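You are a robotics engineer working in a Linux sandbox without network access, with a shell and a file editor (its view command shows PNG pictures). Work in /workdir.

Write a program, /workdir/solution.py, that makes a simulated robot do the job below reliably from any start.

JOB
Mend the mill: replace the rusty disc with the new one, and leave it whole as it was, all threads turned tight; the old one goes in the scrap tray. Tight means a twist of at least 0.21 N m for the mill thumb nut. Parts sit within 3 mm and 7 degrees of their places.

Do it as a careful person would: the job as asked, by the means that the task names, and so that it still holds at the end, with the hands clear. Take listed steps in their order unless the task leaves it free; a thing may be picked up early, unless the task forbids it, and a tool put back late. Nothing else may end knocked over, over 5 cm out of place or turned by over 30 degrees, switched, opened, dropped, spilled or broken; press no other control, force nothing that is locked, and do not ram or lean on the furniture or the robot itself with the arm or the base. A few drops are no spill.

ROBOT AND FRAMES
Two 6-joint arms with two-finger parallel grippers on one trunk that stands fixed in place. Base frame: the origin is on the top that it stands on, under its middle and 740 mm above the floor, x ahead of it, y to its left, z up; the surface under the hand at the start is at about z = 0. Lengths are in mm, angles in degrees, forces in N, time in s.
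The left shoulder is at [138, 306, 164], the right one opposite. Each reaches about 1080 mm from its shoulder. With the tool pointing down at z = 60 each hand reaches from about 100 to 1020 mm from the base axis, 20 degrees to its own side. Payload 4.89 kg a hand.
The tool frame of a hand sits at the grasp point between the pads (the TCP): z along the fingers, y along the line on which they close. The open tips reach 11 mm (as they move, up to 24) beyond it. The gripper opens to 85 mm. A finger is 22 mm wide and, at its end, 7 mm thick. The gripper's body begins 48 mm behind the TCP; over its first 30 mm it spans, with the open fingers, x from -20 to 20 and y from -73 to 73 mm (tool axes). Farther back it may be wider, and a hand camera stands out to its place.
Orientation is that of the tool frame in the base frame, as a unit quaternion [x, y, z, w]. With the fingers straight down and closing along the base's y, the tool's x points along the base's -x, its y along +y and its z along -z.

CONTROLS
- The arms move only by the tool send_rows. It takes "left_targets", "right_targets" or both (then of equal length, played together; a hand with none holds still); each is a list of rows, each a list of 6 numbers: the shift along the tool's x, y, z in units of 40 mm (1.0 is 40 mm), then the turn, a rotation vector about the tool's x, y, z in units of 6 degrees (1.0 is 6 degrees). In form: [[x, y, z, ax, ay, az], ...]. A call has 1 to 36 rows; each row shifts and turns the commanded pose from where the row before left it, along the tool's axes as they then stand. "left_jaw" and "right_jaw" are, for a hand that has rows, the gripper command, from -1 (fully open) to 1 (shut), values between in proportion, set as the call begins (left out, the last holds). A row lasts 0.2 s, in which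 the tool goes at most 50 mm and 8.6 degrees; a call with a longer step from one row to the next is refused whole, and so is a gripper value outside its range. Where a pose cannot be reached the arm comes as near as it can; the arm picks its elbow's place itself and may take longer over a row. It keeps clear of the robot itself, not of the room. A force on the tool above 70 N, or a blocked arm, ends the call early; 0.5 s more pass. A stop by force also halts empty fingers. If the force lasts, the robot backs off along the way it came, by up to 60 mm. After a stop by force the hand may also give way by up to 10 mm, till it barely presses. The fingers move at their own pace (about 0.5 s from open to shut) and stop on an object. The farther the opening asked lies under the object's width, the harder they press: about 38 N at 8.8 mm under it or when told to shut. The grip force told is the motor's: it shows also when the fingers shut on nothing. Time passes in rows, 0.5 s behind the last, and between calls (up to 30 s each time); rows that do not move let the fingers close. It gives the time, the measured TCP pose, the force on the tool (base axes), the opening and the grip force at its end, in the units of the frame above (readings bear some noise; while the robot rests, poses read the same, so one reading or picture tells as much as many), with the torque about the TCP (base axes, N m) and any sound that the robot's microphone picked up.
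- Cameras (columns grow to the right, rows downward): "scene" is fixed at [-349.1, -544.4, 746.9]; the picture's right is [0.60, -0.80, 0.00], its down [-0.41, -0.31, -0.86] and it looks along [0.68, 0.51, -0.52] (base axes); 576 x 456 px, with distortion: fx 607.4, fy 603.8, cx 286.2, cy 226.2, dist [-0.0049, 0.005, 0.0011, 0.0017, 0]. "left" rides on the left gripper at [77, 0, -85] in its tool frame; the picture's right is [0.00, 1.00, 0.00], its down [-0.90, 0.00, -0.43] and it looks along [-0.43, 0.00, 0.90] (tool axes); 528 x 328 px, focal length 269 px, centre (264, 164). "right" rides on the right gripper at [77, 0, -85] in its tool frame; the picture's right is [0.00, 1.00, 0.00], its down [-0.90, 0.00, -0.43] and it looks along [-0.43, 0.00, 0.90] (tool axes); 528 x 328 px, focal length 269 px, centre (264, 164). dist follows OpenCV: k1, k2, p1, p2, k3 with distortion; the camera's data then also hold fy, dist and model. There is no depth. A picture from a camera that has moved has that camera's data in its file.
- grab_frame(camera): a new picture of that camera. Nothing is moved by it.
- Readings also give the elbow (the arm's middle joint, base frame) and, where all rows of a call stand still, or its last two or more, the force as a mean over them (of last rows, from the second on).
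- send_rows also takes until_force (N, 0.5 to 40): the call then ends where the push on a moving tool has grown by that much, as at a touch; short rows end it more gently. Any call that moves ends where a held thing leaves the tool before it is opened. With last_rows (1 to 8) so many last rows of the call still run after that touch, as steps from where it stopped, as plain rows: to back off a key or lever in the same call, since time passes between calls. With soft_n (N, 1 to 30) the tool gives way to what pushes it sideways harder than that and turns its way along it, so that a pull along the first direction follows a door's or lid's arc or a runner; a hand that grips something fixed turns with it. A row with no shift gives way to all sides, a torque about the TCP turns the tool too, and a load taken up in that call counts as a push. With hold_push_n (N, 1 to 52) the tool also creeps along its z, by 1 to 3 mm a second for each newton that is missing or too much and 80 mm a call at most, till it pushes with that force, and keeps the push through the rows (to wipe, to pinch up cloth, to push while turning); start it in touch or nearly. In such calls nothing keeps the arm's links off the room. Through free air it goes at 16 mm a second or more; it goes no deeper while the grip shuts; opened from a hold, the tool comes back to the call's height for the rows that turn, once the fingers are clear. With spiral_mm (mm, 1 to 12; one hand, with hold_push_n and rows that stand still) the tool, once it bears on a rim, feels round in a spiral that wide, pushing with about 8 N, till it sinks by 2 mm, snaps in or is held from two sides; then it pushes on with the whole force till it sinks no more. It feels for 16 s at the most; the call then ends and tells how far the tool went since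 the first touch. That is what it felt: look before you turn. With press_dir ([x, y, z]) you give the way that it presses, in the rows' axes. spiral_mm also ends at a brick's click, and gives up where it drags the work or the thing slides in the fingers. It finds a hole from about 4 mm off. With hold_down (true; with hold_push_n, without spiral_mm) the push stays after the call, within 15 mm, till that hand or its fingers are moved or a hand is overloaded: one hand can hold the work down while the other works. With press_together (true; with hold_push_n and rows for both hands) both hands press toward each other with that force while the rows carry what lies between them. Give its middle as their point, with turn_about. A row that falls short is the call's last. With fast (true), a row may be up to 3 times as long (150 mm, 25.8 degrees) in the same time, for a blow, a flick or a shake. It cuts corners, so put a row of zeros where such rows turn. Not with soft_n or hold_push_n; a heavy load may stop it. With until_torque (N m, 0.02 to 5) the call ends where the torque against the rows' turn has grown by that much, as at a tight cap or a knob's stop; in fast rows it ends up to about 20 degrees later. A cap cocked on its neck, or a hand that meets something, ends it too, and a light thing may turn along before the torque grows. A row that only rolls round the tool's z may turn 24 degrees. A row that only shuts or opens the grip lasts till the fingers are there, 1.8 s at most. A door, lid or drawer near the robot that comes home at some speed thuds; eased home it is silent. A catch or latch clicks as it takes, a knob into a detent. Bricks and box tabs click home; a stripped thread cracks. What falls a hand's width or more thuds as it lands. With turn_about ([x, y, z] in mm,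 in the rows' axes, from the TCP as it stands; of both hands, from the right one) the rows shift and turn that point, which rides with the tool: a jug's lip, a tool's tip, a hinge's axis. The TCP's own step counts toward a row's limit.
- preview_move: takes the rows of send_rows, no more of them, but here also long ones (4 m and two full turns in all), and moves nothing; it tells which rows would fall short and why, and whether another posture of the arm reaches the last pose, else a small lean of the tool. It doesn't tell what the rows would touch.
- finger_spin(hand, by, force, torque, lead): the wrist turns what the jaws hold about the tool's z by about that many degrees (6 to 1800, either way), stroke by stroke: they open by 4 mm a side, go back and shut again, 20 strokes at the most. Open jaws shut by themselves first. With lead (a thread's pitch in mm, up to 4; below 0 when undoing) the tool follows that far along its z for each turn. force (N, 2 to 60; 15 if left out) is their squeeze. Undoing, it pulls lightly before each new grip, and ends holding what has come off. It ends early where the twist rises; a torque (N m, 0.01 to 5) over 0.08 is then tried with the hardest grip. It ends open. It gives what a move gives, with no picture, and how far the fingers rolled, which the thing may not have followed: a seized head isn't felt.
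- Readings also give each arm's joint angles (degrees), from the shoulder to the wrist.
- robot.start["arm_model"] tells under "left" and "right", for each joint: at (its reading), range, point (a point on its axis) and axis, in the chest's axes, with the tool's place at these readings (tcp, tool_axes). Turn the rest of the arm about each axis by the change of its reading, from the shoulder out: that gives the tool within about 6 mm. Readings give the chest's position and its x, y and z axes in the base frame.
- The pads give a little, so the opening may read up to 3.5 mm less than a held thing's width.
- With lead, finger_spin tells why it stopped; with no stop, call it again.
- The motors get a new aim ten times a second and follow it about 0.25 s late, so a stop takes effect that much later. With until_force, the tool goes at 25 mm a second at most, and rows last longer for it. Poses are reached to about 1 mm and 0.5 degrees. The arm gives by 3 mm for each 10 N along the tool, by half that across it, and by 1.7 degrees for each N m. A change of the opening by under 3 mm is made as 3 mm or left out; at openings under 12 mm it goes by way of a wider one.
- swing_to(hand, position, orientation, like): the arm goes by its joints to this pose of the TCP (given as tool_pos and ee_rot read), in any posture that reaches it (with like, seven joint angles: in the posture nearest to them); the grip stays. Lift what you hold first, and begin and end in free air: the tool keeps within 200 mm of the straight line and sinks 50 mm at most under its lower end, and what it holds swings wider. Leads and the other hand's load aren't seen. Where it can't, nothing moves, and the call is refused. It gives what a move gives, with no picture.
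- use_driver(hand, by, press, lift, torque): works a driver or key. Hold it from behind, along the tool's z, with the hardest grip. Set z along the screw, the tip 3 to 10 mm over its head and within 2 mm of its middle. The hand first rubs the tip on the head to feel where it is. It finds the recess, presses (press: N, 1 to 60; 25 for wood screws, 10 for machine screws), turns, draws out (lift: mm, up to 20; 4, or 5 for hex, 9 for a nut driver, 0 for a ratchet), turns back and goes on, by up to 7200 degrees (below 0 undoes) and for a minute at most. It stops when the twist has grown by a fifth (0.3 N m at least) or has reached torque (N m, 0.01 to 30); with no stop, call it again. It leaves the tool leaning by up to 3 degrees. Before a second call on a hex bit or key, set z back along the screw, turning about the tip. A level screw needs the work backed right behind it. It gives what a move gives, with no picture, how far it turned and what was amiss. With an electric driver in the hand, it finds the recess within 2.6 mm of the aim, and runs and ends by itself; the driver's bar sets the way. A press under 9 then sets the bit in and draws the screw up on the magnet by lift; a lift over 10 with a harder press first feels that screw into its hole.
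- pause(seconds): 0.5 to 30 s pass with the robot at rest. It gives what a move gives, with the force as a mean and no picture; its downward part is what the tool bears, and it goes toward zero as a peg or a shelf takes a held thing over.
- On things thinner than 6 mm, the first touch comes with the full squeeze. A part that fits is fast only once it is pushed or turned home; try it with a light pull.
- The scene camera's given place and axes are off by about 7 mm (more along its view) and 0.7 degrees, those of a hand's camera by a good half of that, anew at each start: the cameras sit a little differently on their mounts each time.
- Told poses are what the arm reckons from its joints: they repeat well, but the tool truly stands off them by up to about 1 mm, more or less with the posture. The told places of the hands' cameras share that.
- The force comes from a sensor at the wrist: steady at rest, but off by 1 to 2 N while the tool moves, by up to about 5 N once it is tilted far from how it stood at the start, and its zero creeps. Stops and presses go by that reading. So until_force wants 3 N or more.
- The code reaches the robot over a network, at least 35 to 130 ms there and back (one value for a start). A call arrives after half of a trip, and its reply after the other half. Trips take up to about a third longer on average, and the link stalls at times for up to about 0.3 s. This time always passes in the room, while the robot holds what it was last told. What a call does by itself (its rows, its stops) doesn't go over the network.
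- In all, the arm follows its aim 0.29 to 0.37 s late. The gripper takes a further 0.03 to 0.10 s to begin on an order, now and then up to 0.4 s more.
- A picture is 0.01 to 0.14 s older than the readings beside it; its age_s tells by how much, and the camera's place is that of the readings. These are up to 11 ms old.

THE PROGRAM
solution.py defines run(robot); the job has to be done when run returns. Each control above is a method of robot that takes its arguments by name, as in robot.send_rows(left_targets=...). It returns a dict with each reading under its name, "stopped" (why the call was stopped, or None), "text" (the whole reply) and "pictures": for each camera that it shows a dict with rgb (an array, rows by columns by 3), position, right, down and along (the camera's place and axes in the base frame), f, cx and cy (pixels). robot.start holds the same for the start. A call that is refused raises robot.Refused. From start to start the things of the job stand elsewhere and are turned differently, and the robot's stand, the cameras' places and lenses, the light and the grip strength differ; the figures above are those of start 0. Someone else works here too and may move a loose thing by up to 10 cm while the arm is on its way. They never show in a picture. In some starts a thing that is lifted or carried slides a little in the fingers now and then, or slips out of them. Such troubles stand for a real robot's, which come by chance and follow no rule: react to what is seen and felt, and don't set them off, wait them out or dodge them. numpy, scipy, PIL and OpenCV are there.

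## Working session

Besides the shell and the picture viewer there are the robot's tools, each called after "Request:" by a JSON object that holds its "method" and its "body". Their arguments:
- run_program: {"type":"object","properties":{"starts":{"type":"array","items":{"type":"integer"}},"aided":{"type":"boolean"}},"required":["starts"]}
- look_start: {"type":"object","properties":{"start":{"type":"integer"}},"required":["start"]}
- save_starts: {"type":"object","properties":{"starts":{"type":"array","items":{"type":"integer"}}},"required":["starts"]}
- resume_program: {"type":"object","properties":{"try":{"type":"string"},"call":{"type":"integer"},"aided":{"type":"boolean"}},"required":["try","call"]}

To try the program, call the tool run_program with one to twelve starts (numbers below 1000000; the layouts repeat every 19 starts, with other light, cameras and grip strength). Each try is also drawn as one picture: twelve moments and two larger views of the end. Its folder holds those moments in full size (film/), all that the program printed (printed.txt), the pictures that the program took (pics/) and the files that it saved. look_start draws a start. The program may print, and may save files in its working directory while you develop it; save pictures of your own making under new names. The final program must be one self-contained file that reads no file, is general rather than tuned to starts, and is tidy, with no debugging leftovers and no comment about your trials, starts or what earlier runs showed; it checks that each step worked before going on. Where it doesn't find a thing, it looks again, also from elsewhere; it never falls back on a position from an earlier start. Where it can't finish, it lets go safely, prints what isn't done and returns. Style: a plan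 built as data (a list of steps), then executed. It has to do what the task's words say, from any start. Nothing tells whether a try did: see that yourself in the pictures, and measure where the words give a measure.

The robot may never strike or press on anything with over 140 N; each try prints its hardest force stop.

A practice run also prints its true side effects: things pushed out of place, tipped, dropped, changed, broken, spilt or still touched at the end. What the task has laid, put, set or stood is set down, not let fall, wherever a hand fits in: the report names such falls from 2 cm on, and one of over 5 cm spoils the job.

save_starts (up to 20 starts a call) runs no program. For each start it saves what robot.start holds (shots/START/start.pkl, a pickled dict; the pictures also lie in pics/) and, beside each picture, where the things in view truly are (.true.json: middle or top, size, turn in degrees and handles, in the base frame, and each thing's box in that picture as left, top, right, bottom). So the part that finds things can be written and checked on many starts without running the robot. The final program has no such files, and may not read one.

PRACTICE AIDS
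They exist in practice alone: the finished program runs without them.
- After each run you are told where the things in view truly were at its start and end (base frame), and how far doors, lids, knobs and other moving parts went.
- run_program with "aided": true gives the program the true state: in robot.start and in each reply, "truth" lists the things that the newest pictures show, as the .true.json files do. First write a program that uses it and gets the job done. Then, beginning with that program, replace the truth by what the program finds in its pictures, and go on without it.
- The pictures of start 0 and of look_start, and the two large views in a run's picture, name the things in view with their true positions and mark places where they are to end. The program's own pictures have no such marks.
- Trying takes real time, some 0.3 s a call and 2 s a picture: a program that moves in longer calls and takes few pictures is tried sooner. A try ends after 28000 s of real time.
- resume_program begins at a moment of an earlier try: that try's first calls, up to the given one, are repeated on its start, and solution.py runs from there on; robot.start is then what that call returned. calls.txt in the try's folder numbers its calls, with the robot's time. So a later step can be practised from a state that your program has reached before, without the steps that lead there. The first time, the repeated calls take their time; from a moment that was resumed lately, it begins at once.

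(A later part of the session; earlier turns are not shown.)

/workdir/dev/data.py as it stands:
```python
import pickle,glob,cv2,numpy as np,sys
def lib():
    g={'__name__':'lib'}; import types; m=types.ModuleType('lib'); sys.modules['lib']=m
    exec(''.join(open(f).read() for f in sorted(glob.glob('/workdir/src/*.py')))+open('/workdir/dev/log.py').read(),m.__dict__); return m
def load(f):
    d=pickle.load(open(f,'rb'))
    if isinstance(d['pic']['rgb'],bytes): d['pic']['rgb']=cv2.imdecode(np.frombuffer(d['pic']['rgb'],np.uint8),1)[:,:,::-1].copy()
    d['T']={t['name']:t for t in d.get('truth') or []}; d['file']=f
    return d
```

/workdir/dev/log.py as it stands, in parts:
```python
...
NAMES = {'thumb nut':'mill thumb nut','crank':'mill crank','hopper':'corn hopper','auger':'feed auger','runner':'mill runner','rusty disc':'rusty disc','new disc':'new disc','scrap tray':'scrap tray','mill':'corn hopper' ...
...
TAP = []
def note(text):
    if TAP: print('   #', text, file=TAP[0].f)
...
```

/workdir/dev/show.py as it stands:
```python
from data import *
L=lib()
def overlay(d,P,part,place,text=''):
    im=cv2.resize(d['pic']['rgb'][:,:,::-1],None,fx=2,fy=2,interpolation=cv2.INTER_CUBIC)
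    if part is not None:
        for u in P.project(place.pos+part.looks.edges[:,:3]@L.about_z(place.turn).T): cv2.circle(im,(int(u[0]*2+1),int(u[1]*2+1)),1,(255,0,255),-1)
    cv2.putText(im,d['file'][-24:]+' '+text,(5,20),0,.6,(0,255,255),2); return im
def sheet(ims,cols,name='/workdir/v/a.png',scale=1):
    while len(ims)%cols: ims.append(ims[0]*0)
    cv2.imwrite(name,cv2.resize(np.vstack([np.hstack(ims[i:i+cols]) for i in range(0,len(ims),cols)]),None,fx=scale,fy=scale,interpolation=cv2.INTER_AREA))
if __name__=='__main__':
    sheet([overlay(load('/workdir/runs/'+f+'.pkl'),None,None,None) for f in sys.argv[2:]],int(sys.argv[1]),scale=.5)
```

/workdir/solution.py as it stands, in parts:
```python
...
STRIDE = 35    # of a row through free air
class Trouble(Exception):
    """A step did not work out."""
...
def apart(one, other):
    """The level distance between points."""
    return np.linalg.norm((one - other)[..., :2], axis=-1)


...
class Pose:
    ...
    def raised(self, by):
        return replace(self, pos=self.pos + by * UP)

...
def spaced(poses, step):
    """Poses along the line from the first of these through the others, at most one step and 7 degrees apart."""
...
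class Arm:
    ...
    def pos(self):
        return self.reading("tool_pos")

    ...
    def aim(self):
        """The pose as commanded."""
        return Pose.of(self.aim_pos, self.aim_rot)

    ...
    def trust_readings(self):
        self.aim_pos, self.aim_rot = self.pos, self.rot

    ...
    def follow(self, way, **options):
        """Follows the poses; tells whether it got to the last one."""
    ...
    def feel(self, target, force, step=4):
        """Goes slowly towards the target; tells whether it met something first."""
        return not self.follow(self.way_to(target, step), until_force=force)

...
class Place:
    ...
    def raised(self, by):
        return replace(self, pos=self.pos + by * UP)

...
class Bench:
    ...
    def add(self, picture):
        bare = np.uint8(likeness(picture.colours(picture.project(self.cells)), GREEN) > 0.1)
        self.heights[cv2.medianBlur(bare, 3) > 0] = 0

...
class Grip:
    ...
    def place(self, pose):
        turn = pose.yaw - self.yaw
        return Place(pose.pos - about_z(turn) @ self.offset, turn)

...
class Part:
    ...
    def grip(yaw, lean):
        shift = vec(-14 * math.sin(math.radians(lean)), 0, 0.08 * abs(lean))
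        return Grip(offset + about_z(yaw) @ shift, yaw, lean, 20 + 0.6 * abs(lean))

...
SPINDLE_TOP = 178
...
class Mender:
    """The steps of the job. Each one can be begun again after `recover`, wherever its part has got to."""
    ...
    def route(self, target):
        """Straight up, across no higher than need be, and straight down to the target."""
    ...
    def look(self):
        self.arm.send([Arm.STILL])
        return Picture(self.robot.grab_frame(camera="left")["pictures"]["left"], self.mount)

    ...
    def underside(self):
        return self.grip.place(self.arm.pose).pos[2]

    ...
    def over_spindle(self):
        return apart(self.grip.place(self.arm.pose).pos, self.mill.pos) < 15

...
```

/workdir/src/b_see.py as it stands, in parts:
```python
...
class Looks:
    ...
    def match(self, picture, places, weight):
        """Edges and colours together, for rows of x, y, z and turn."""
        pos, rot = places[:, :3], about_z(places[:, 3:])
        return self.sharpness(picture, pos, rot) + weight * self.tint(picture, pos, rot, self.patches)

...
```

Request:
{"method": "run_program", "body": {"starts": [60,61,62,63,64,65,66,67,68,69,70,71], "aided": true}}

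```text
start 60: the program ran to its end; ended at 677 s after 424 calls; force stops 0; side effects: none; picture: runs/025_start60/film.png
truly, at the start (base frame, mm): new disc middle [323.0, -214.0, 8.0], turned -131.0 degrees; feed auger middle [220.0, -60.0, 115.0], turned -90.0 degrees; corn hopper middle [220.0, -60.0, 89.0], turned -90.0 degrees; mill crank middle [220.0, -100.0, 170.0], turned -90.0 degrees; mill thumb nut middle [220.0, -60.0, 171.0], turned -90.0 degrees; scrap top [280.0, 240.0, 4.0], turned -90.0 degrees; corn mill leaflet middle [506.0, -371.0, 133.0], turned -85.0 degrees; scrap tray middle [280.0, 240.0, 13.0], turned -90.0 degrees
truly, at the end (base frame, mm): new disc middle [220.0, -60.0, 54.0], turned 90.0 degrees; mill runner middle [220.0, -60.0, 74.0], turned -90.0 degrees; feed auger middle [220.0, -60.0, 115.0], turned -87.0 degrees; corn hopper middle [220.0, -61.0, 89.0], turned -90.0 degrees; mill crank middle [221.0, -100.0, 170.0], turned -88.0 degrees; mill thumb nut middle [220.0, -60.0, 171.0], turned 163.0 degrees; rusty disc middle [280.0, 242.0, 12.0], turned 180.0 degrees; scrap top [280.0, 240.0, 4.0], turned -90.0 degrees; scrap tray middle [280.0, 240.0, 13.0], turned -90.0 degrees
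The mill is mended.

start 61: the program ran to its end; ended at 686 s after 418 calls; force stops 0; side effects: none; picture: runs/025_start61/film.png
truly, at the start (base frame, mm): feed auger middle [220.0, -60.0, 115.0], turned -90.0 degrees; corn hopper middle [220.0, -60.0, 89.0], turned -90.0 degrees; mill crank middle [220.0, -100.0, 170.0], turned -90.0 degrees; mill thumb nut middle [220.0, -60.0, 171.0], turned -90.0 degrees; scrap top [280.0, 240.0, 4.0], turned -90.0 degrees; corn mill leaflet middle [453.0, -319.0, 133.0], turned -109.0 degrees; scrap tray middle [280.0, 240.0, 13.0], turned -90.0 degrees
truly, at the end (base frame, mm): new disc middle [220.0, -59.0, 54.0], turned -90.0 degrees; mill runner middle [220.0, -60.0, 74.0], turned -86.0 degrees; feed auger middle [220.0, -60.0, 115.0], turned -91.0 degrees; corn hopper middle [220.0, -59.0, 89.0], turned -91.0 degrees; mill crank middle [220.0, -99.0, 170.0], turned -91.0 degrees; mill thumb nut middle [220.0, -60.0, 171.0], turned 163.0 degrees; rusty disc middle [282.0, 241.0, 12.0], turned -180.0 degrees; scrap top [280.0, 240.0, 4.0], turned -90.0 degrees; scrap tray middle [280.0, 240.0, 13.0], turned -90.0 degrees
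The mill is mended.

start 62: the program ran to its end; ended at 734 s after 458 calls; force stops 0; side effects: none; picture: runs/025_start62/film.png
truly, at the start (base frame, mm): new disc middle [365.0, -89.0, 8.0], turned -68.0 degrees; feed auger middle [370.0, 140.0, 115.0], turned -90.0 degrees; corn hopper middle [370.0, 140.0, 89.0], turned -90.0 degrees; mill crank middle [370.0, 100.0, 170.0], turned -90.0 degrees; mill thumb nut middle [370.0, 140.0, 171.0], turned -90.0 degrees; scrap top [430.0, 440.0, 4.0], turned -90.0 degrees; corn mill leaflet middle [630.0, -87.0, 133.0], turned -77.0 degrees; scrap tray middle [430.0, 440.0, 13.0], turned -90.0 degrees
truly, at the end (base frame, mm): new disc middle [370.0, 140.0, 54.0], turned -90.0 degrees; mill runner middle [370.0, 141.0, 74.0], turned -90.0 degrees; feed auger middle [370.0, 140.0, 115.0], turned -89.0 degrees; corn hopper middle [369.0, 139.0, 89.0], turned -90.0 degrees; mill crank middle [369.0, 101.0, 170.0], turned -91.0 degrees; mill thumb nut middle [370.0, 140.0, 171.0], turned 120.0 degrees; rusty disc middle [429.0, 442.0, 12.0], turned -180.0 degrees; scrap top [430.0, 440.0, 4.0], turned -90.0 degrees
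Could not put on the hopper: the part slipped out of the fingers.
The mill is mended.

start 63: the program ran to its end; ended at 701 s after 443 calls; force stops 0; side effects: none; picture: runs/025_start63/film.png
truly, at the start (base frame, mm): new disc middle [243.0, -197.0, 8.0], turned 133.0 degrees; mill runner middle [370.0, -110.0, 74.0], turned -90.0 degrees; feed auger middle [370.0, -110.0, 115.0], turned -90.0 degrees; corn hopper middle [370.0, -110.0, 89.0], turned -90.0 degrees; mill crank middle [370.0, -150.0, 170.0], turned -90.0 degrees; mill thumb nut middle [370.0, -110.0, 171.0], turned -90.0 degrees; scrap top [430.0, 190.0, 4.0], turned -90.0 degrees; corn mill leaflet middle [656.0, -369.0, 133.0], turned -83.0 degrees; scrap tray middle [430.0, 190.0, 13.0], turned -90.0 degrees
truly, at the end (base frame, mm): new disc middle [370.0, -109.0, 54.0], turned 90.0 degrees; mill runner middle [370.0, -109.0, 74.0], turned -30.0 degrees; feed auger middle [370.0, -110.0, 115.0], turned -90.0 degrees; corn hopper middle [371.0, -110.0, 89.0], turned -90.0 degrees; mill crank middle [370.0, -149.0, 170.0], turned -91.0 degrees; mill thumb nut middle [370.0, -110.0, 171.0], turned 161.0 degrees; rusty disc middle [430.0, 190.0, 12.0], turned 0.0 degrees; scrap top [430.0, 190.0, 4.0], turned -90.0 degrees; scrap tray middle [430.0, 190.0, 13.0], turned -90.0 degrees
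Could not put on the runner: the fingers did not get the runner.
The mill is mended.

start 64: the program ran to its end; ended at 865 s after 506 calls; force stops 0; side effects: none; picture: runs/025_start64/film.png
truly, at the start (base frame, mm): new disc middle [261.0, -34.0, 8.0], turned -80.0 degrees; mill runner middle [420.0, 40.0, 74.0], turned -90.0 degrees; feed auger middle [420.0, 40.0, 115.0], turned -90.0 degrees; corn hopper middle [420.0, 40.0, 89.0], turned -90.0 degrees; mill crank middle [420.0, 0.0, 170.0], turned -90.0 degrees; mill thumb nut middle [420.0, 40.0, 171.0], turned -90.0 degrees; scrap top [480.0, 340.0, 4.0], turned -90.0 degrees; corn mill leaflet middle [680.0, -231.0, 133.0], turned -105.0 degrees; scrap tray middle [480.0, 340.0, 13.0], turned -90.0 degrees
truly, at the end (base frame, mm): new disc middle [420.0, 40.0, 54.0], turned -90.0 degrees; mill runner middle [420.0, 41.0, 74.0], turned -90.0 degrees; feed auger middle [420.0, 40.0, 115.0], turned -89.0 degrees; corn hopper middle [421.0, 39.0, 89.0], turned -91.0 degrees; mill crank middle [420.0, 1.0, 170.0], turned -91.0 degrees; mill thumb nut middle [420.0, 40.0, 171.0], turned 77.0 degrees; rusty disc middle [481.0, 340.0, 12.0], turned 0.0 degrees; scrap top [480.0, 340.0, 4.0], turned -90.0 degrees
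Could not take off the hopper: the part slipped out of the fingers.
Could not take off the runner: the part slipped out of the fingers.
Could not put on the crank: the fingers did not get the crank.
Could not put on the crank: the part slipped out of the fingers.
The mill is mended.

start 65: the program ran to its end; ended at 698 s after 425 calls; force stops 0; side effects: none; picture: runs/025_start65/film.png
truly, at the start (base frame, mm): new disc middle [197.0, -206.0, 8.0], turned 87.0 degrees; mill runner middle [370.0, -110.0, 74.0], turned -90.0 degrees; feed auger middle [370.0, -110.0, 115.0], turned -90.0 degrees; corn hopper middle [370.0, -110.0, 89.0], turned -90.0 degrees; mill crank middle [370.0, -150.0, 170.0], turned -90.0 degrees; mill thumb nut middle [370.0, -110.0, 171.0], turned -90.0 degrees; scrap top [430.0, 190.0, 4.0], turned -90.0 degrees; corn mill leaflet middle [577.0, -401.0, 133.0], turned -88.0 degrees; scrap tray middle [430.0, 190.0, 13.0], turned -90.0 degrees
truly, at the end (base frame, mm): new disc middle [370.0, -109.0, 54.0], turned 90.0 degrees; mill runner middle [370.0, -110.0, 74.0], turned -90.0 degrees; feed auger middle [370.0, -110.0, 115.0], turned -90.0 degrees; corn hopper middle [371.0, -111.0, 89.0], turned -89.0 degrees; mill crank middle [370.0, -149.0, 170.0], turned -90.0 degrees; mill thumb nut middle [370.0, -110.0, 171.0], turned 161.0 degrees; rusty disc middle [431.0, 192.0, 12.0], turned 0.0 degrees; scrap top [430.0, 190.0, 4.0], turned -90.0 degrees; scrap tray middle [430.0, 190.0, 13.0], turned -90.0 degrees
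The mill is mended.

start 66: the program ran to its end; ended at 669 s after 417 calls; force stops 0; side effects: none; picture: runs/025_start66/film.png
truly, at the start (base frame, mm): new disc middle [190.0, -150.0, 8.0], turned -103.0 degrees; mill runner middle [420.0, 40.0, 74.0], turned -90.0 degrees; feed auger middle [420.0, 40.0, 115.0], turned -90.0 degrees; corn hopper middle [420.0, 40.0, 89.0], turned -90.0 degrees; mill crank middle [420.0, 0.0, 170.0], turned -90.0 degrees; mill thumb nut middle [420.0, 40.0, 171.0], turned -90.0 degrees; scrap top [480.0, 340.0, 4.0], turned -90.0 degrees; corn mill leaflet middle [603.0, -275.0, 133.0], turned -85.0 degrees; scrap tray middle [480.0, 340.0, 13.0], turned -90.0 degrees
truly, at the end (base frame, mm): new disc middle [420.0, 39.0, 54.0], turned -90.0 degrees; mill runner middle [420.0, 39.0, 74.0], turned -90.0 degrees; feed auger middle [420.0, 40.0, 115.0], turned -91.0 degrees; corn hopper middle [421.0, 39.0, 89.0], turned -90.0 degrees; mill crank middle [419.0, 0.0, 170.0], turned -91.0 degrees; mill thumb nut middle [420.0, 40.0, 171.0], turned 159.0 degrees; rusty disc middle [481.0, 342.0, 12.0], turned 0.0 degrees; scrap top [480.0, 340.0, 4.0], turned -90.0 degrees
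The mill is mended.

start 67: the program ran to its end; ended at 725 s after 436 calls; force stops 0; side effects: none; picture: runs/025_start67/film.png
truly, at the start (base frame, mm): new disc middle [287.0, 13.0, 8.0], turned 142.0 degrees; mill runner middle [420.0, 90.0, 74.0], turned -90.0 degrees; feed auger middle [420.0, 90.0, 115.0], turned -90.0 degrees; corn hopper middle [420.0, 90.0, 89.0], turned -90.0 degrees; mill crank middle [420.0, 50.0, 170.0], turned -90.0 degrees; mill thumb nut middle [420.0, 90.0, 171.0], turned -90.0 degrees; scrap top [480.0, 390.0, 4.0], turned -90.0 degrees; scrap tray middle [480.0, 390.0, 13.0], turned -90.0 degrees
truly, at the end (base frame, mm): new disc middle [420.0, 90.0, 54.0], turned 90.0 degrees; mill runner middle [420.0, 90.0, 74.0], turned -90.0 degrees; feed auger middle [420.0, 90.0, 115.0], turned -90.0 degrees; corn hopper middle [420.0, 90.0, 89.0], turned -90.0 degrees; mill crank middle [420.0, 51.0, 170.0], turned -90.0 degrees; mill thumb nut middle [420.0, 90.0, 171.0], turned 95.0 degrees; rusty disc middle [480.0, 392.0, 12.0], turned -3.0 degrees; scrap top [480.0, 390.0, 4.0], turned -90.0 degrees
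Could not put on the crank: the fingers did not get the crank.
The mill is mended.

start 68: the program ran to its end; ended at 648 s after 408 calls; force stops 0; side effects: none; picture: runs/025_start68/film.png
truly, at the start (base frame, mm): new disc middle [200.0, 37.0, 8.0], turned 35.0 degrees; mill runner middle [420.0, 40.0, 74.0], turned -90.0 degrees; feed auger middle [420.0, 40.0, 115.0], turned -90.0 degrees; corn hopper middle [420.0, 40.0, 89.0], turned -90.0 degrees; mill crank middle [420.0, 0.0, 170.0], turned -90.0 degrees; mill thumb nut middle [420.0, 40.0, 171.0], turned -90.0 degrees; scrap top [480.0, 340.0, 4.0], turned -90.0 degrees; corn mill leaflet middle [594.0, -211.0, 133.0], turned -91.0 degrees; scrap tray middle [480.0, 340.0, 13.0], turned -90.0 degrees
truly, at the end (base frame, mm): new disc middle [420.0, 41.0, 54.0], turned 90.0 degrees; mill runner middle [420.0, 39.0, 74.0], turned -90.0 degrees; feed auger middle [420.0, 40.0, 115.0], turned -90.0 degrees; corn hopper middle [421.0, 40.0, 89.0], turned -89.0 degrees; mill crank middle [420.0, 1.0, 170.0], turned -90.0 degrees; mill thumb nut middle [420.0, 40.0, 171.0], turned 113.0 degrees; rusty disc middle [481.0, 337.0, 12.0], turned 0.0 degrees; scrap top [480.0, 340.0, 4.0], turned -90.0 degrees
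The mill is mended.

start 69: the program ran to its end; ended at 716 s after 425 calls; force stops 0; side effects: none; picture: runs/025_start69/film.png
truly, at the start (base frame, mm): new disc middle [196.0, -306.0, 8.0], turned -128.0 degrees; mill runner middle [420.0, -60.0, 74.0], turned -90.0 degrees; feed auger middle [420.0, -60.0, 115.0], turned -90.0 degrees; corn hopper middle [420.0, -60.0, 89.0], turned -90.0 degrees; mill crank middle [420.0, -100.0, 170.0], turned -90.0 degrees; mill thumb nut middle [420.0, -60.0, 171.0], turned -90.0 degrees; scrap top [480.0, 240.0, 4.0], turned -90.0 degrees; corn mill leaflet middle [596.0, -395.0, 133.0], turned -104.0 degrees; scrap tray middle [480.0, 240.0, 13.0], turned -90.0 degrees
truly, at the end (base frame, mm): new disc middle [420.0, -61.0, 54.0], turned -90.0 degrees; mill runner middle [420.0, -61.0, 74.0], turned -30.0 degrees; feed auger middle [420.0, -60.0, 115.0], turned -90.0 degrees; corn hopper middle [420.0, -61.0, 89.0], turned -91.0 degrees; mill crank middle [419.0, -99.0, 170.0], turned -91.0 degrees; mill thumb nut middle [420.0, -60.0, 171.0], turned 118.0 degrees; rusty disc middle [481.0, 243.0, 12.0], turned 0.0 degrees; scrap top [480.0, 240.0, 4.0], turned -90.0 degrees
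Could not put on the runner: the fingers did not get the runner.
The mill is mended.

start 70: the program ran to its end; ended at 706 s after 447 calls; force stops 0; side effects: none; picture: runs/025_start70/film.png
truly, at the start (base frame, mm): new disc middle [144.0, 217.0, 8.0], turned -33.0 degrees; mill runner middle [270.0, 140.0, 74.0], turned -90.0 degrees; feed auger middle [270.0, 140.0, 115.0], turned -90.0 degrees; corn hopper middle [270.0, 140.0, 89.0], turned -90.0 degrees; mill crank middle [270.0, 100.0, 170.0], turned -90.0 degrees; mill thumb nut middle [270.0, 140.0, 171.0], turned -90.0 degrees; scrap top [330.0, 440.0, 4.0], turned -90.0 degrees; corn mill leaflet middle [510.0, -122.0, 133.0], turned -84.0 degrees
truly, at the end (base frame, mm): new disc middle [270.0, 139.0, 54.0], turned -89.0 degrees; mill runner middle [270.0, 140.0, 74.0], turned -91.0 degrees; feed auger middle [270.0, 140.0, 115.0], turned -90.0 degrees; corn hopper middle [270.0, 141.0, 89.0], turned -90.0 degrees; mill crank middle [270.0, 101.0, 170.0], turned -91.0 degrees; mill thumb nut middle [270.0, 140.0, 171.0], turned 114.0 degrees; rusty disc middle [329.0, 440.0, 12.0], turned 0.0 degrees; scrap top [330.0, 440.0, 4.0], turned -90.0 degrees
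Could not put on the runner: the fingers met something on the way to the runner.
The mill is mended.

start 71: the program ran to its end; ended at 733 s after 436 calls; force stops 0; side effects: none; picture: runs/025_start71/film.png
truly, at the start (base frame, mm): new disc middle [139.0, -78.0, 8.0], turned -32.0 degrees; feed auger middle [320.0, 140.0, 115.0], turned -90.0 degrees; corn hopper middle [320.0, 140.0, 89.0], turned -90.0 degrees; mill crank middle [320.0, 100.0, 170.0], turned -90.0 degrees; mill thumb nut middle [320.0, 140.0, 171.0], turned -90.0 degrees; corn mill leaflet middle [468.0, -224.0, 133.0], turned -103.0 degrees; scrap tray middle [380.0, 440.0, 13.0], turned -90.0 degrees
truly, at the end (base frame, mm): new disc middle [320.0, 139.0, 54.0], turned 91.0 degrees; mill runner middle [320.0, 140.0, 74.0], turned -90.0 degrees; feed auger middle [320.0, 140.0, 115.0], turned -91.0 degrees; corn hopper middle [320.0, 139.0, 89.0], turned -90.0 degrees; mill crank middle [320.0, 101.0, 170.0], turned -91.0 degrees; mill thumb nut middle [320.0, 140.0, 171.0], turned 113.0 degrees; rusty disc middle [381.0, 441.0, 12.0], turned 172.0 degrees; scrap top [380.0, 440.0, 4.0], turned -90.0 degrees
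Could not put on the crank: the fingers did not get the crank.
The mill is mended.
```

```bash
cd /workdir/runs; cat > ../dev/slips.py <<'E'
import sys,glob,re,numpy as np
for f in sorted(sum((glob.glob('/workdir/runs/%s*/log.txt'%a) for a in sys.argv[1:]),[])):
    L=open(f).read().split('\n'); mill=None; step=''
    for i,l in enumerate(L):
        if 'CALIBRATE' in l: mill=np.array(re.search(r'mill \[(.*?)\]',l).group(1).split(),float)
        if '# STEP' in l: step=l[10:]
        if 'TROUBLE' in l and ('slip' in l or 'slid' in l):
            p=next(x for x in L[i::-1] if re.match(r'\d+ t\d',x)); pos=np.array(eval(re.search(r'\[.*?\]',p).group(0)))
            nxt=next((x for x in L[i:] if 'LOCATE' in x and 'not in view' not in x),'')
            print(f.split('/')[-2],step[:24].ljust(24),l[13:40].ljust(27),p.split()[2][:28].ljust(28),np.round(pos-np.r_[mill,0]),'tilt',nxt.split('tilt')[-1])
E
python3 ../dev/slips.py 01 020 022 025 2>&1 | tail -40
```

```text
019_start3 take off the runner      the part slipped out of the move<travel<set_down         [209. 214.  74.] tilt  0
019_start3 lay the new disc ready   the part slipped out of the move<lift<pick               [ 100. -157.  168.] tilt  0
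020_start19 put on the new disc      the part slipped out of the move<lift<pick               [330. 196. 314.] tilt  0
020_start21 put the rusty disc in th the part slipped out of the feel<lift<pick               [  0.   4. 109.] tilt  0
020_start21 put on the hopper        the part slipped out of the move<lift<pick               [310. 540. 211.] tilt  0
020_start22 take off the crank       the part slipped out of the move<lift<pick               [ -1.   0. 318.] tilt  13
020_start23 take off the runner      the part slipped out of the move<travel<set_down         [211. 214. 127.] tilt  0
020_start23 put on the auger         the part slipped out of the move<lift<pick               [150. 491. 195.] tilt  91
020_start33 put on the crank         the crank has slid in the f feel<thread_on<put_on        [ -0.   0. 175.] tilt  0
020_start34 lay the new disc ready   the part slipped out of the move<lift<pick               [   9. -164.  152.] tilt  0
020_start34 lay the new disc ready   the part slipped out of the move<lift<pick               [  16. -168.  240.] tilt  0
020_start34 put on the new disc      the part slipped out of the move<lift<pick               [320. 195. 192.] tilt  0
020_start34 put on the new disc      the part slipped out of the move<lift<pick               [313. 196. 200.] tilt  0
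022_start20 put on the new disc      the part slipped out of the move_along<travel<thread_on  [112.  70. 134.] tilt  0
025_start62 put on the hopper        the part slipped out of the move_along<travel<thread_on  [182. 431. 166.] tilt  0
025_start64 take off the hopper      the part slipped out of the move_along<travel<set_down   [241. 549. 140.] tilt  0
025_start64 take off the runner      the part slipped out of the feel<travel<set_down         [  0.   7. 113.] tilt  0
025_start64 put on the crank         the part slipped out of the move_along<travel<set_down   [113.  68. 144.] tilt  0
```

```bash
cd /workdir; cat > dev/exp_job.py <<'E'


# ---- experiment: the whole job with forced drops along the real routes
X = dict(done=set(), rng=None, open=None)
_travel = Mender.travel
def xtravel(m, target):
    arm = m.arm; s = TAP[0]
    if X['rng'] is None: X['rng'] = np.random.default_rng(int(m.robot.start['pictures']['left']['rgb'].sum()) + SEED)
    rng = X['rng']
    if m.held and s.step_ not in X['done']:
        X['done'].add(s.step_)
        if rng.random() < CHANCE.get(m.held.name, 0):
            rise = SPINDLE_TOP + 12 - m.underside() if m.over_spindle() else 0
            if rise > 0: arm.feel(arm.aim.raised(rise), 30, step=5)
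            way = spaced([arm.aim, *m.route(target)], 5)
            ks = [k for k, p in enumerate(way) if ZONE[0] <= apart(m.grip.place(p).pos, m.mill.pos) < ZONE[1] and m.grip.place(p).pos[2] > 30]
            if ks:
                k = int(rng.choice(ks)); arm.follow(spaced([arm.aim, *way[:k + 1]], STRIDE))
                note('XDROP %s from z %.0f at %s' % (m.held.name, m.underside(), np.round(m.grip.place(arm.pose).pos - m.mill.pos)[:2]))
                arm.least_width = 0; X['open'] = (m.held.name, s.n)
                arm.follow(spaced([arm.aim, *way[k:k + 6]], STRIDE), left_jaw=1 - 2 * min(85, arm.width + 7) / 85)
                arm.trust_readings(); m.look()
                t = s.seen.get(NAMES[m.held.name]); note('XREST %s' % (t and (np.round(t['centre'] - m.mill.pos).tolist(), t['tilt']),))
                raise Trouble('forced drop')
    _travel(m, target)
Mender.travel = xtravel
_succeeds2 = succeeds
def succeeds(m, title, *a):
    ok = _succeeds2(m, title, *a); s = TAP[0]
    if X['open']:
        t = s.truth[NAMES[X['open'][0]]]
        note('XRESULT %s calls %d' % ('ok' if ok else 'FAILED', s.n - X['open'][1]) + ('' if ok else ' at %s tilt %s' % (np.round(t['centre'] - m.mill.pos), t['tilt']))); X['open'] = None
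    return ok
_run2 = run
def run(robot): X.update(done=set(), rng=None, open=None); _run2(robot)
def print(*a, **k):
    import builtins
    if k: builtins.print(*a, **k)
ATTEMPTS = 5
SEED = 0
ZONE = (0, 130)
CHANCE = {'thumb nut': .15, 'crank': .25, 'hopper': .4, 'auger': .5, 'runner': .6, 'rusty disc': .7, 'new disc': .7}
PLAN = PLAN[:-2]
E
cat > dev/res.py <<'E'
import sys,glob,re
for f in sorted(glob.glob('/workdir/runs/%s*/log.txt'%sys.argv[1])):
    cur=''; last=''
    for l in open(f):
        l=l.strip()
        if ' PIC ' in l: pic=l.split()[2]
        if '# XDROP' in l: cur=f.split('/')[-2][4:].replace('start','')+' '+l[8:].replace('from ','')
        elif cur and '# XREST' in l: cur+=' '+pic+' '+l[8:].replace('.0','')
        elif cur and 'BEST_GRIP' in l: cur+=' ['+re.sub(r"[()' ]|np\.\w+",'',l.split('BEST_GRIP')[1]).rsplit(',',1)[0].replace('.0','').strip(',')+']'
        elif '# TROUBLE' in l and 'forced' not in l:
            t=l[10:44].replace('the ',''); cur+=' !'+(t if t!=last else ''); last=t
        elif 'XRESULT' in l: print(cur[:260],'=>',' '.join(l.split()[2:])); cur=''; last=''
        elif '# STEP' in l and 'z ' not in cur: cur=''
    if cur: print(cur[:300])
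E
cat src/*.py dev/log.py dev/exp_job.py > solution.py; python3 -c "import solution"
```

```text
(no output)
```

Request:
{"method": "run_program", "body": {"starts": [60,61,63,65,66,67,68,69,70,71], "aided": true}}

```text
start 60: the program ran to its end; ended at 511 s after 374 calls; force stops 0; side effects: none; picture: runs/026_start60/film.png
truly, at the start (base frame, mm): new disc middle [323.0, -214.0, 8.0], turned -131.0 degrees; feed auger middle [220.0, -60.0, 115.0], turned -90.0 degrees; corn hopper middle [220.0, -60.0, 89.0], turned -90.0 degrees; mill crank middle [220.0, -100.0, 170.0], turned -90.0 degrees; mill thumb nut middle [220.0, -60.0, 171.0], turned -90.0 degrees; scrap top [280.0, 240.0, 4.0], turned -90.0 degrees; corn mill leaflet middle [506.0, -371.0, 133.0], turned -85.0 degrees; scrap tray middle [280.0, 240.0, 13.0], turned -90.0 degrees
truly, at the end (base frame, mm): new disc middle [323.0, -214.0, 8.0], turned -131.0 degrees; mill runner middle [220.0, -60.0, 74.0], turned -90.0 degrees; feed auger middle [220.0, -60.0, 115.0], turned -90.0 degrees; corn hopper middle [244.0, 155.0, 57.0], turned 174.0 degrees; mill crank middle [341.0, 50.0, 26.0], turned -90.0 degrees; mill thumb nut middle [431.0, 270.0, 9.0], turned 180.0 degrees; rusty disc middle [220.0, -60.0, 54.0], turned -90.0 degrees; scrap top [280.0, 242.0, 4.0], turned -90.0 degrees; scrap tray middle [280.0, 242.0, 13.0], turned -90.0 degrees

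start 61: the program ran to its end; ended at 845 s after 560 calls; force stops 0; side effects: cm auger was dropped, not set down; cm runner was dropped, not set down; cm hopper was dropped, not set down; picture: runs/026_start61/film.png
truly, at the start (base frame, mm): feed auger middle [220.0, -60.0, 115.0], turned -90.0 degrees; corn hopper middle [220.0, -60.0, 89.0], turned -90.0 degrees; mill crank middle [220.0, -100.0, 170.0], turned -90.0 degrees; mill thumb nut middle [220.0, -60.0, 171.0], turned -90.0 degrees; scrap top [280.0, 240.0, 4.0], turned -90.0 degrees; corn mill leaflet middle [453.0, -319.0, 133.0], turned -109.0 degrees; scrap tray middle [280.0, 240.0, 13.0], turned -90.0 degrees
truly, at the end (base frame, mm): feed auger middle [220.0, -60.0, 115.0], turned -25.0 degrees; corn hopper middle [221.0, -60.0, 89.0], turned -90.0 degrees; mill crank middle [222.0, -101.0, 168.0], turned -87.0 degrees; mill thumb nut middle [371.0, 259.0, 9.0], turned 179.0 degrees; rusty disc middle [281.0, 240.0, 12.0], turned 177.0 degrees; scrap top [280.0, 240.0, 4.0], turned -90.0 degrees; scrap tray middle [280.0, 240.0, 13.0], turned -90.0 degrees

start 63: the program ran to its end; ended at 340 s after 227 calls; force stops 0; side effects: none; picture: runs/026_start63/film.png
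truly, at the start (base frame, mm): new disc middle [243.0, -197.0, 8.0], turned 133.0 degrees; mill runner middle [370.0, -110.0, 74.0], turned -90.0 degrees; feed auger middle [370.0, -110.0, 115.0], turned -90.0 degrees; corn hopper middle [370.0, -110.0, 89.0], turned -90.0 degrees; mill crank middle [370.0, -150.0, 170.0], turned -90.0 degrees; mill thumb nut middle [370.0, -110.0, 171.0], turned -90.0 degrees; scrap top [430.0, 190.0, 4.0], turned -90.0 degrees; corn mill leaflet middle [656.0, -369.0, 133.0], turned -83.0 degrees; scrap tray middle [430.0, 190.0, 13.0], turned -90.0 degrees
truly, at the end (base frame, mm): new disc middle [243.0, -197.0, 8.0], turned 133.0 degrees; mill runner middle [370.0, -110.0, 74.0], turned -90.0 degrees; feed auger middle [370.0, -110.0, 115.0], turned -89.0 degrees; corn hopper middle [371.0, -110.0, 89.0], turned -90.0 degrees; mill crank middle [408.0, -115.0, 114.0], turned -51.0 degrees; mill thumb nut middle [581.0, 220.0, 9.0], turned 179.0 degrees; scrap top [430.0, 190.0, 4.0], turned -90.0 degrees; scrap tray middle [430.0, 190.0, 13.0], turned -90.0 degrees; corn mill leaflet middle [656.0, -369.0, 133.0], turned -83.0 degrees

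start 65: the program ran to its end; ended at 357 s after 267 calls; force stops 0; side effects: none; picture: runs/026_start65/film.png
truly, at the start (base frame, mm): new disc middle [197.0, -206.0, 8.0], turned 87.0 degrees; mill runner middle [370.0, -110.0, 74.0], turned -90.0 degrees; feed auger middle [370.0, -110.0, 115.0], turned -90.0 degrees; corn hopper middle [370.0, -110.0, 89.0], turned -90.0 degrees; mill crank middle [370.0, -150.0, 170.0], turned -90.0 degrees; mill thumb nut middle [370.0, -110.0, 171.0], turned -90.0 degrees; scrap top [430.0, 190.0, 4.0], turned -90.0 degrees; corn mill leaflet middle [577.0, -401.0, 133.0], turned -88.0 degrees; scrap tray middle [430.0, 190.0, 13.0], turned -90.0 degrees
truly, at the end (base frame, mm): mill runner middle [370.0, -110.0, 74.0], turned -90.0 degrees; feed auger middle [371.0, -110.0, 115.0], turned -90.0 degrees; corn hopper middle [370.0, -110.0, 89.0], turned -90.0 degrees; mill crank middle [370.0, -151.0, 168.0], turned -90.0 degrees; mill thumb nut middle [346.0, -109.0, 103.0], turned -82.0 degrees; rusty disc middle [370.0, -110.0, 54.0], turned -90.0 degrees; scrap top [430.0, 190.0, 4.0], turned -90.0 degrees; scrap tray middle [430.0, 190.0, 13.0], turned -90.0 degrees

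start 66: the program ran to its end; ended at 661 s after 436 calls; force stops 0; side effects: none; picture: runs/026_start66/film.png
truly, at the start (base frame, mm): new disc middle [190.0, -150.0, 8.0], turned -103.0 degrees; mill runner middle [420.0, 40.0, 74.0], turned -90.0 degrees; feed auger middle [420.0, 40.0, 115.0], turned -90.0 degrees; corn hopper middle [420.0, 40.0, 89.0], turned -90.0 degrees; mill crank middle [420.0, 0.0, 170.0], turned -90.0 degrees; mill thumb nut middle [420.0, 40.0, 171.0], turned -90.0 degrees; scrap top [480.0, 340.0, 4.0], turned -90.0 degrees; corn mill leaflet middle [603.0, -275.0, 133.0], turned -85.0 degrees; scrap tray middle [480.0, 340.0, 13.0], turned -90.0 degrees
truly, at the end (base frame, mm): mill runner middle [420.0, 40.0, 74.0], turned 151.0 degrees; feed auger middle [420.0, 40.0, 115.0], turned -87.0 degrees; corn hopper middle [420.0, 39.0, 89.0], turned -90.0 degrees; mill crank middle [420.0, -1.0, 168.0], turned -90.0 degrees; mill thumb nut middle [420.0, 40.0, 178.0], turned 180.0 degrees; rusty disc middle [480.0, 339.0, 12.0], turned 0.0 degrees; scrap top [480.0, 340.0, 4.0], turned -90.0 degrees; scrap tray middle [480.0, 340.0, 13.0], turned -90.0 degrees; corn mill leaflet middle [603.0, -275.0, 133.0], turned -85.0 degrees

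start 67: the program ran to its end; ended at 506 s after 320 calls; force stops 0; side effects: cm scrap was pushed out of place; picture: runs/026_start67/film.png
truly, at the start (base frame, mm): new disc middle [287.0, 13.0, 8.0], turned 142.0 degrees; mill runner middle [420.0, 90.0, 74.0], turned -90.0 degrees; feed auger middle [420.0, 90.0, 115.0], turned -90.0 degrees; corn hopper middle [420.0, 90.0, 89.0], turned -90.0 degrees; mill crank middle [420.0, 50.0, 170.0], turned -90.0 degrees; mill thumb nut middle [420.0, 90.0, 171.0], turned -90.0 degrees; scrap top [480.0, 390.0, 4.0], turned -90.0 degrees; scrap tray middle [480.0, 390.0, 13.0], turned -90.0 degrees
truly, at the end (base frame, mm): new disc middle [287.0, 13.0, 8.0], turned 142.0 degrees; mill runner middle [420.0, 90.0, 74.0], turned -90.0 degrees; feed auger middle [420.0, 90.0, 115.0], turned -90.0 degrees; corn hopper middle [558.0, 171.0, 66.0], turned -17.0 degrees; mill crank middle [621.0, 260.0, 15.0], turned 42.0 degrees; mill thumb nut middle [631.0, 421.0, 9.0], turned 180.0 degrees; rusty disc middle [420.0, 90.0, 54.0], turned -90.0 degrees; scrap top [568.0, 222.0, 4.0], turned 48.0 degrees; scrap tray middle [568.0, 222.0, 13.0], turned 48.0 degrees; corn mill leaflet middle [706.0, -59.0, 133.0], turned -92.0 degrees

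start 68: the program ran to its end; ended at 482 s after 326 calls; force stops 0; side effects: none; picture: runs/026_start68/film.png
truly, at the start (base frame, mm): new disc middle [200.0, 37.0, 8.0], turned 35.0 degrees; mill runner middle [420.0, 40.0, 74.0], turned -90.0 degrees; feed auger middle [420.0, 40.0, 115.0], turned -90.0 degrees; corn hopper middle [420.0, 40.0, 89.0], turned -90.0 degrees; mill crank middle [420.0, 0.0, 170.0], turned -90.0 degrees; mill thumb nut middle [420.0, 40.0, 171.0], turned -90.0 degrees; scrap top [480.0, 340.0, 4.0], turned -90.0 degrees; corn mill leaflet middle [594.0, -211.0, 133.0], turned -91.0 degrees; scrap tray middle [480.0, 340.0, 13.0], turned -90.0 degrees
truly, at the end (base frame, mm): new disc middle [200.0, 37.0, 8.0], turned 35.0 degrees; mill runner middle [694.0, 184.0, -27.0], turned -60.0 degrees; feed auger middle [510.0, 520.0, 38.0], turned 113.0 degrees; corn hopper middle [660.0, 522.0, 50.0], turned -89.0 degrees; mill crank middle [659.0, 131.0, 26.0], turned 142.0 degrees; rusty disc middle [420.0, 39.0, 54.0], turned -90.0 degrees; scrap top [472.0, 347.0, 4.0], turned -94.0 degrees; corn mill leaflet middle [594.0, -211.0, 133.0], turned -91.0 degrees; scrap tray middle [472.0, 347.0, 13.0], turned -94.0 degrees

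start 69: the program ran to its end; ended at 437 s after 281 calls; force stops 0; side effects: none; picture: runs/026_start69/film.png
truly, at the start (base frame, mm): new disc middle [196.0, -306.0, 8.0], turned -128.0 degrees; mill runner middle [420.0, -60.0, 74.0], turned -90.0 degrees; feed auger middle [420.0, -60.0, 115.0], turned -90.0 degrees; corn hopper middle [420.0, -60.0, 89.0], turned -90.0 degrees; mill crank middle [420.0, -100.0, 170.0], turned -90.0 degrees; mill thumb nut middle [420.0, -60.0, 171.0], turned -90.0 degrees; scrap top [480.0, 240.0, 4.0], turned -90.0 degrees; corn mill leaflet middle [596.0, -395.0, 133.0], turned -104.0 degrees; scrap tray middle [480.0, 240.0, 13.0], turned -90.0 degrees
truly, at the end (base frame, mm): mill runner middle [420.0, -60.0, 74.0], turned -90.0 degrees; feed auger middle [420.0, -60.0, 115.0], turned -90.0 degrees; corn hopper middle [418.0, 187.0, 64.0], turned 96.0 degrees; mill crank middle [541.0, 51.0, 26.0], turned -90.0 degrees; rusty disc middle [420.0, -60.0, 54.0], turned -90.0 degrees; scrap top [496.0, 257.0, 4.0], turned -89.0 degrees; scrap tray middle [496.0, 257.0, 13.0], turned -89.0 degrees

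start 70: the program ran to its end; ended at 662 s after 428 calls; force stops 0; side effects: none; picture: runs/026_start70/film.png
truly, at the start (base frame, mm): new disc middle [144.0, 217.0, 8.0], turned -33.0 degrees; mill runner middle [270.0, 140.0, 74.0], turned -90.0 degrees; feed auger middle [270.0, 140.0, 115.0], turned -90.0 degrees; corn hopper middle [270.0, 140.0, 89.0], turned -90.0 degrees; mill crank middle [270.0, 100.0, 170.0], turned -90.0 degrees; mill thumb nut middle [270.0, 140.0, 171.0], turned -90.0 degrees; scrap top [330.0, 440.0, 4.0], turned -90.0 degrees; corn mill leaflet middle [510.0, -122.0, 133.0], turned -84.0 degrees
truly, at the end (base frame, mm): mill runner middle [270.0, 140.0, 74.0], turned -91.0 degrees; feed auger middle [270.0, 141.0, 115.0], turned -91.0 degrees; corn hopper middle [270.0, 139.0, 89.0], turned -90.0 degrees; mill crank middle [270.0, 99.0, 168.0], turned -91.0 degrees; mill thumb nut middle [270.0, 140.0, 178.0], turned -180.0 degrees; rusty disc middle [330.0, 440.0, 12.0], turned 0.0 degrees; scrap tray middle [330.0, 440.0, 13.0], turned -90.0 degrees; corn mill leaflet middle [510.0, -122.0, 133.0], turned -84.0 degrees

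start 71: the program ran to its end; ended at 334 s after 216 calls; force stops 0; side effects: none; picture: runs/026_start71/film.png
truly, at the start (base frame, mm): new disc middle [139.0, -78.0, 8.0], turned -32.0 degrees; feed auger middle [320.0, 140.0, 115.0], turned -90.0 degrees; corn hopper middle [320.0, 140.0, 89.0], turned -90.0 degrees; mill crank middle [320.0, 100.0, 170.0], turned -90.0 degrees; mill thumb nut middle [320.0, 140.0, 171.0], turned -90.0 degrees; corn mill leaflet middle [468.0, -224.0, 133.0], turned -103.0 degrees; scrap tray middle [380.0, 440.0, 13.0], turned -90.0 degrees
truly, at the end (base frame, mm): new disc middle [139.0, -78.0, 8.0], turned -32.0 degrees; mill runner middle [320.0, 140.0, 74.0], turned -90.0 degrees; feed auger middle [320.0, 141.0, 115.0], turned -90.0 degrees; corn hopper middle [321.0, 139.0, 89.0], turned -86.0 degrees; mill crank middle [345.0, 144.0, 140.0], turned -109.0 degrees; mill thumb nut middle [532.0, 470.0, 9.0], turned -179.0 degrees; scrap top [380.0, 440.0, 4.0], turned -90.0 degrees; scrap tray middle [380.0, 440.0, 13.0], turned -90.0 degrees; corn mill leaflet middle [468.0, -224.0, 133.0], turned -103.0 degrees
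```

```bash
cd /workdir/dev; python3 res.py 026
```

```text
60 hopper z 200 at [ 56. 113.] p012 ([24, 215, 57], 72) [None] [None] [None] [None] !hopper is not to be found with [None] [None] [None] [None] [None] ! [None] [None] [None] [None] ! [None] [None] [None] [None] [None] ! => FAILED calls 221 at [ 24. 215. 57.] tilt 72
61 crank z 218 at [45. 56.] p011 ([107, 19, 26], 0) [180,0] => ok calls 38
61 runner z 215 at [54. 48.] p017 None [-90,33] => ok calls 41
61 auger z 131 at [38. 77.] p032 ([-63, 242, 14], 91) [0,-50,tip] [-90,0] => ok calls 57
61 hopper z 218 at [ 6. 13.] p040 ([-1, 0, 89], 0) [90,0] => ok calls 45
 !fingers did not get thumb  [67.5,0] !fingers met something on w [67.5,0] ! [67.5,-25] ! [67.5,25] !
63 crank z 218 at [23. 29.] p011 ([38, -5, 115], 157) !crank is not to be found withi !crank is not on mill !crank is not to be found withi !crank is not on mill => FAILED calls 93 at [ 38. -6. 114.] tilt 157
65 thumb nut z 224 at [0. 0.] p010 ([-24, 1, 103], 90) !thumb nut is not to be found w !thumb nut is not on mill [180,0] !fingers met something on w !thumb nut is not to be found w => FAILED calls 141 at [-24. 1. 103.] tilt 90
66 runner z 174 at [60. 60.] p022 ([199, 113, 13], 0) [-90,33] => ok calls 36
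66 hopper z 217 at [-0. -0.] p030 ([1, -1, 89], 0) [90,0] => ok calls 48
67 crank z 219 at [50. 63.] p011 ([47, 249, 16], 131) [0,0] => ok calls 65
67 hopper z 218 at [17. 35.] p024 ([138, 81, 66], 96) [None] [None] [None] [None] [None] !hopper is not to be found with !hopper is not on mill [0,-40,tip] !fingers did not get hopper [None] [None] [180,40,tip] ! => FAILED calls 110 at [138. 81. 66.] tilt 96
68 thumb nut z 221 at [53. 85.] p010 ([63, 151, 9], 0) [67.5,0] => ok calls 34
68 auger z 163 at [13. 72.] p016 ([-4, 147, 14], 91) [0,-50,tip] => ok calls 34
68 runner z 217 at [12. 10.] p020 ([155, 266, -2], 180) !runner is not to be found with !runner is not on mill !runner is not to be found with !runner is not on mill => FAILED calls 87 at [255. 166. -27.] tilt 98
69 hopper z 218 at [41. 83.] p012 ([-3, 247, 64], 164) [0,-40,tip] !fingers did not get hopper [None] !hopper is not to be found with [None] [180,40,tip] !fingers did not get hopper [0,-40,tip] ! => FAILED calls 130 at [ -3. 247. 64.] tilt 164
70 new disc z 131 at [-106.  -56.] p020 ([-106, -59, 8], 0) [120,0] !something lies under new disc [90,33] => ok calls 60
71 crank z 218 at [36. 44.] p011 ([25, 4, 140], 48) !crank is not to be found withi !crank is not on mill !crank is not to be found withi !crank is not on mill => FAILED calls 79 at [ 24. 5. 139.] tilt 47
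```

```bash
cd /workdir/runs; n=$(grep -n "STEP put on the thumb" 026_start61/log.txt | cut -d: -f1); tail -n +$n 026_start61/log.txt | grep -E "LOCATE thumb nut q|BEST|TROUBLE|feel<shut" | cut -c1-150 | head -24; cd ../dev; python3 show.py 3 026_start60/p013 026_start63/p012 026_start65/p011 026_start67/p012 026_start67/p025 026_start68/p021 026_start69/p013 026_start71/p012 026_start71/p011
```

```text
   # LOCATE thumb nut q 0.52 at [429.8 269.9] 32 reach 150 known 0.4 -13.1 err [0.8 0.9 0. ] -11.8 tilt 0
   # BEST_GRIP (67.5, 0.0, '', 2588)
511 t793 feel<shut_on<take_from_bench [430.6, 270.1, 26.4] yaw 68.0 tilt 0.4 F [-0.4, -0.5, 0.4] T 0.01 w 55.2  
   # TROUBLE the fingers did not get the thumb nut
   # LOCATE thumb nut q 0.33 at [371.  259.2] -2 reach 150 known 60.1 -2.7 err [-0.   0.2  0. ] -1.4 tilt 0
   # LOCATE thumb nut q 0.51 at [371.7 258.8] 43 reach 150 known 59.5 -2.1 err [ 0.7 -0.2  0. ] -0.8 tilt 0
   # BEST_GRIP (67.5, 0, '', 2588)
528 t810 feel<shut_on<take_from_bench [372.0, 259.0, 44.9] yaw 67.8 tilt 0.4 F [0.4, -0.6, 2.1] T 0.03 w 54.8 stopped in row 4 : FORCE; the commanded 
   # TROUBLE the fingers met something on the way to the thumb nut
   # LOCATE thumb nut q 0.52 at [372.  258.8] 28 reach 150 known 0.3 -17.3 err [ 1.  -0.2  0. ] -16.0 tilt 0
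   # BEST_GRIP (67.5, 0, '', 2588)
538 t820 feel<shut_on<take_from_bench [373.1, 258.7, 45.2] yaw 68.0 tilt 0.3 F [0.3, -0.4, 1.8] T 0.03 w 54.8 stopped in row 4 : FORCE; the commanded 
   # TROUBLE the fingers met something on the way to the thumb nut
   # LOCATE thumb nut q 0.53 at [372.1 258.7] 46 reach 150 known 0.5 0.7 err [ 1.1 -0.3  0. ] 2.0 tilt 0
   # BEST_GRIP (67.5, -25, '', 2588)
548 t831 feel<shut_on<take_from_bench [374.0, 264.9, 47.4] yaw 67.8 tilt 24.8 F [1.9, -0.7, 3.3] T -0.06 w 54.8 stopped in row 4 : FORCE; the commande
   # TROUBLE the fingers met something on the way to the thumb nut
   # LOCATE thumb nut q 0.52 at [371.6 259.2] 32 reach 150 known 0.4 -13.6 err [0.6 0.2 0. ] -12.2 tilt 0
   # BEST_GRIP (67.5, 25, '', 2588)
558 t842 feel<shut_on<take_from_bench [369.4, 253.1, 47.6] yaw 67.5 tilt 25.0 F [-1.3, 0.6, 1.3] T -0.1 w 55.2 stopped in row 4 : FORCE; the commanded
   # TROUBLE the fingers met something on the way to the thumb nut
```

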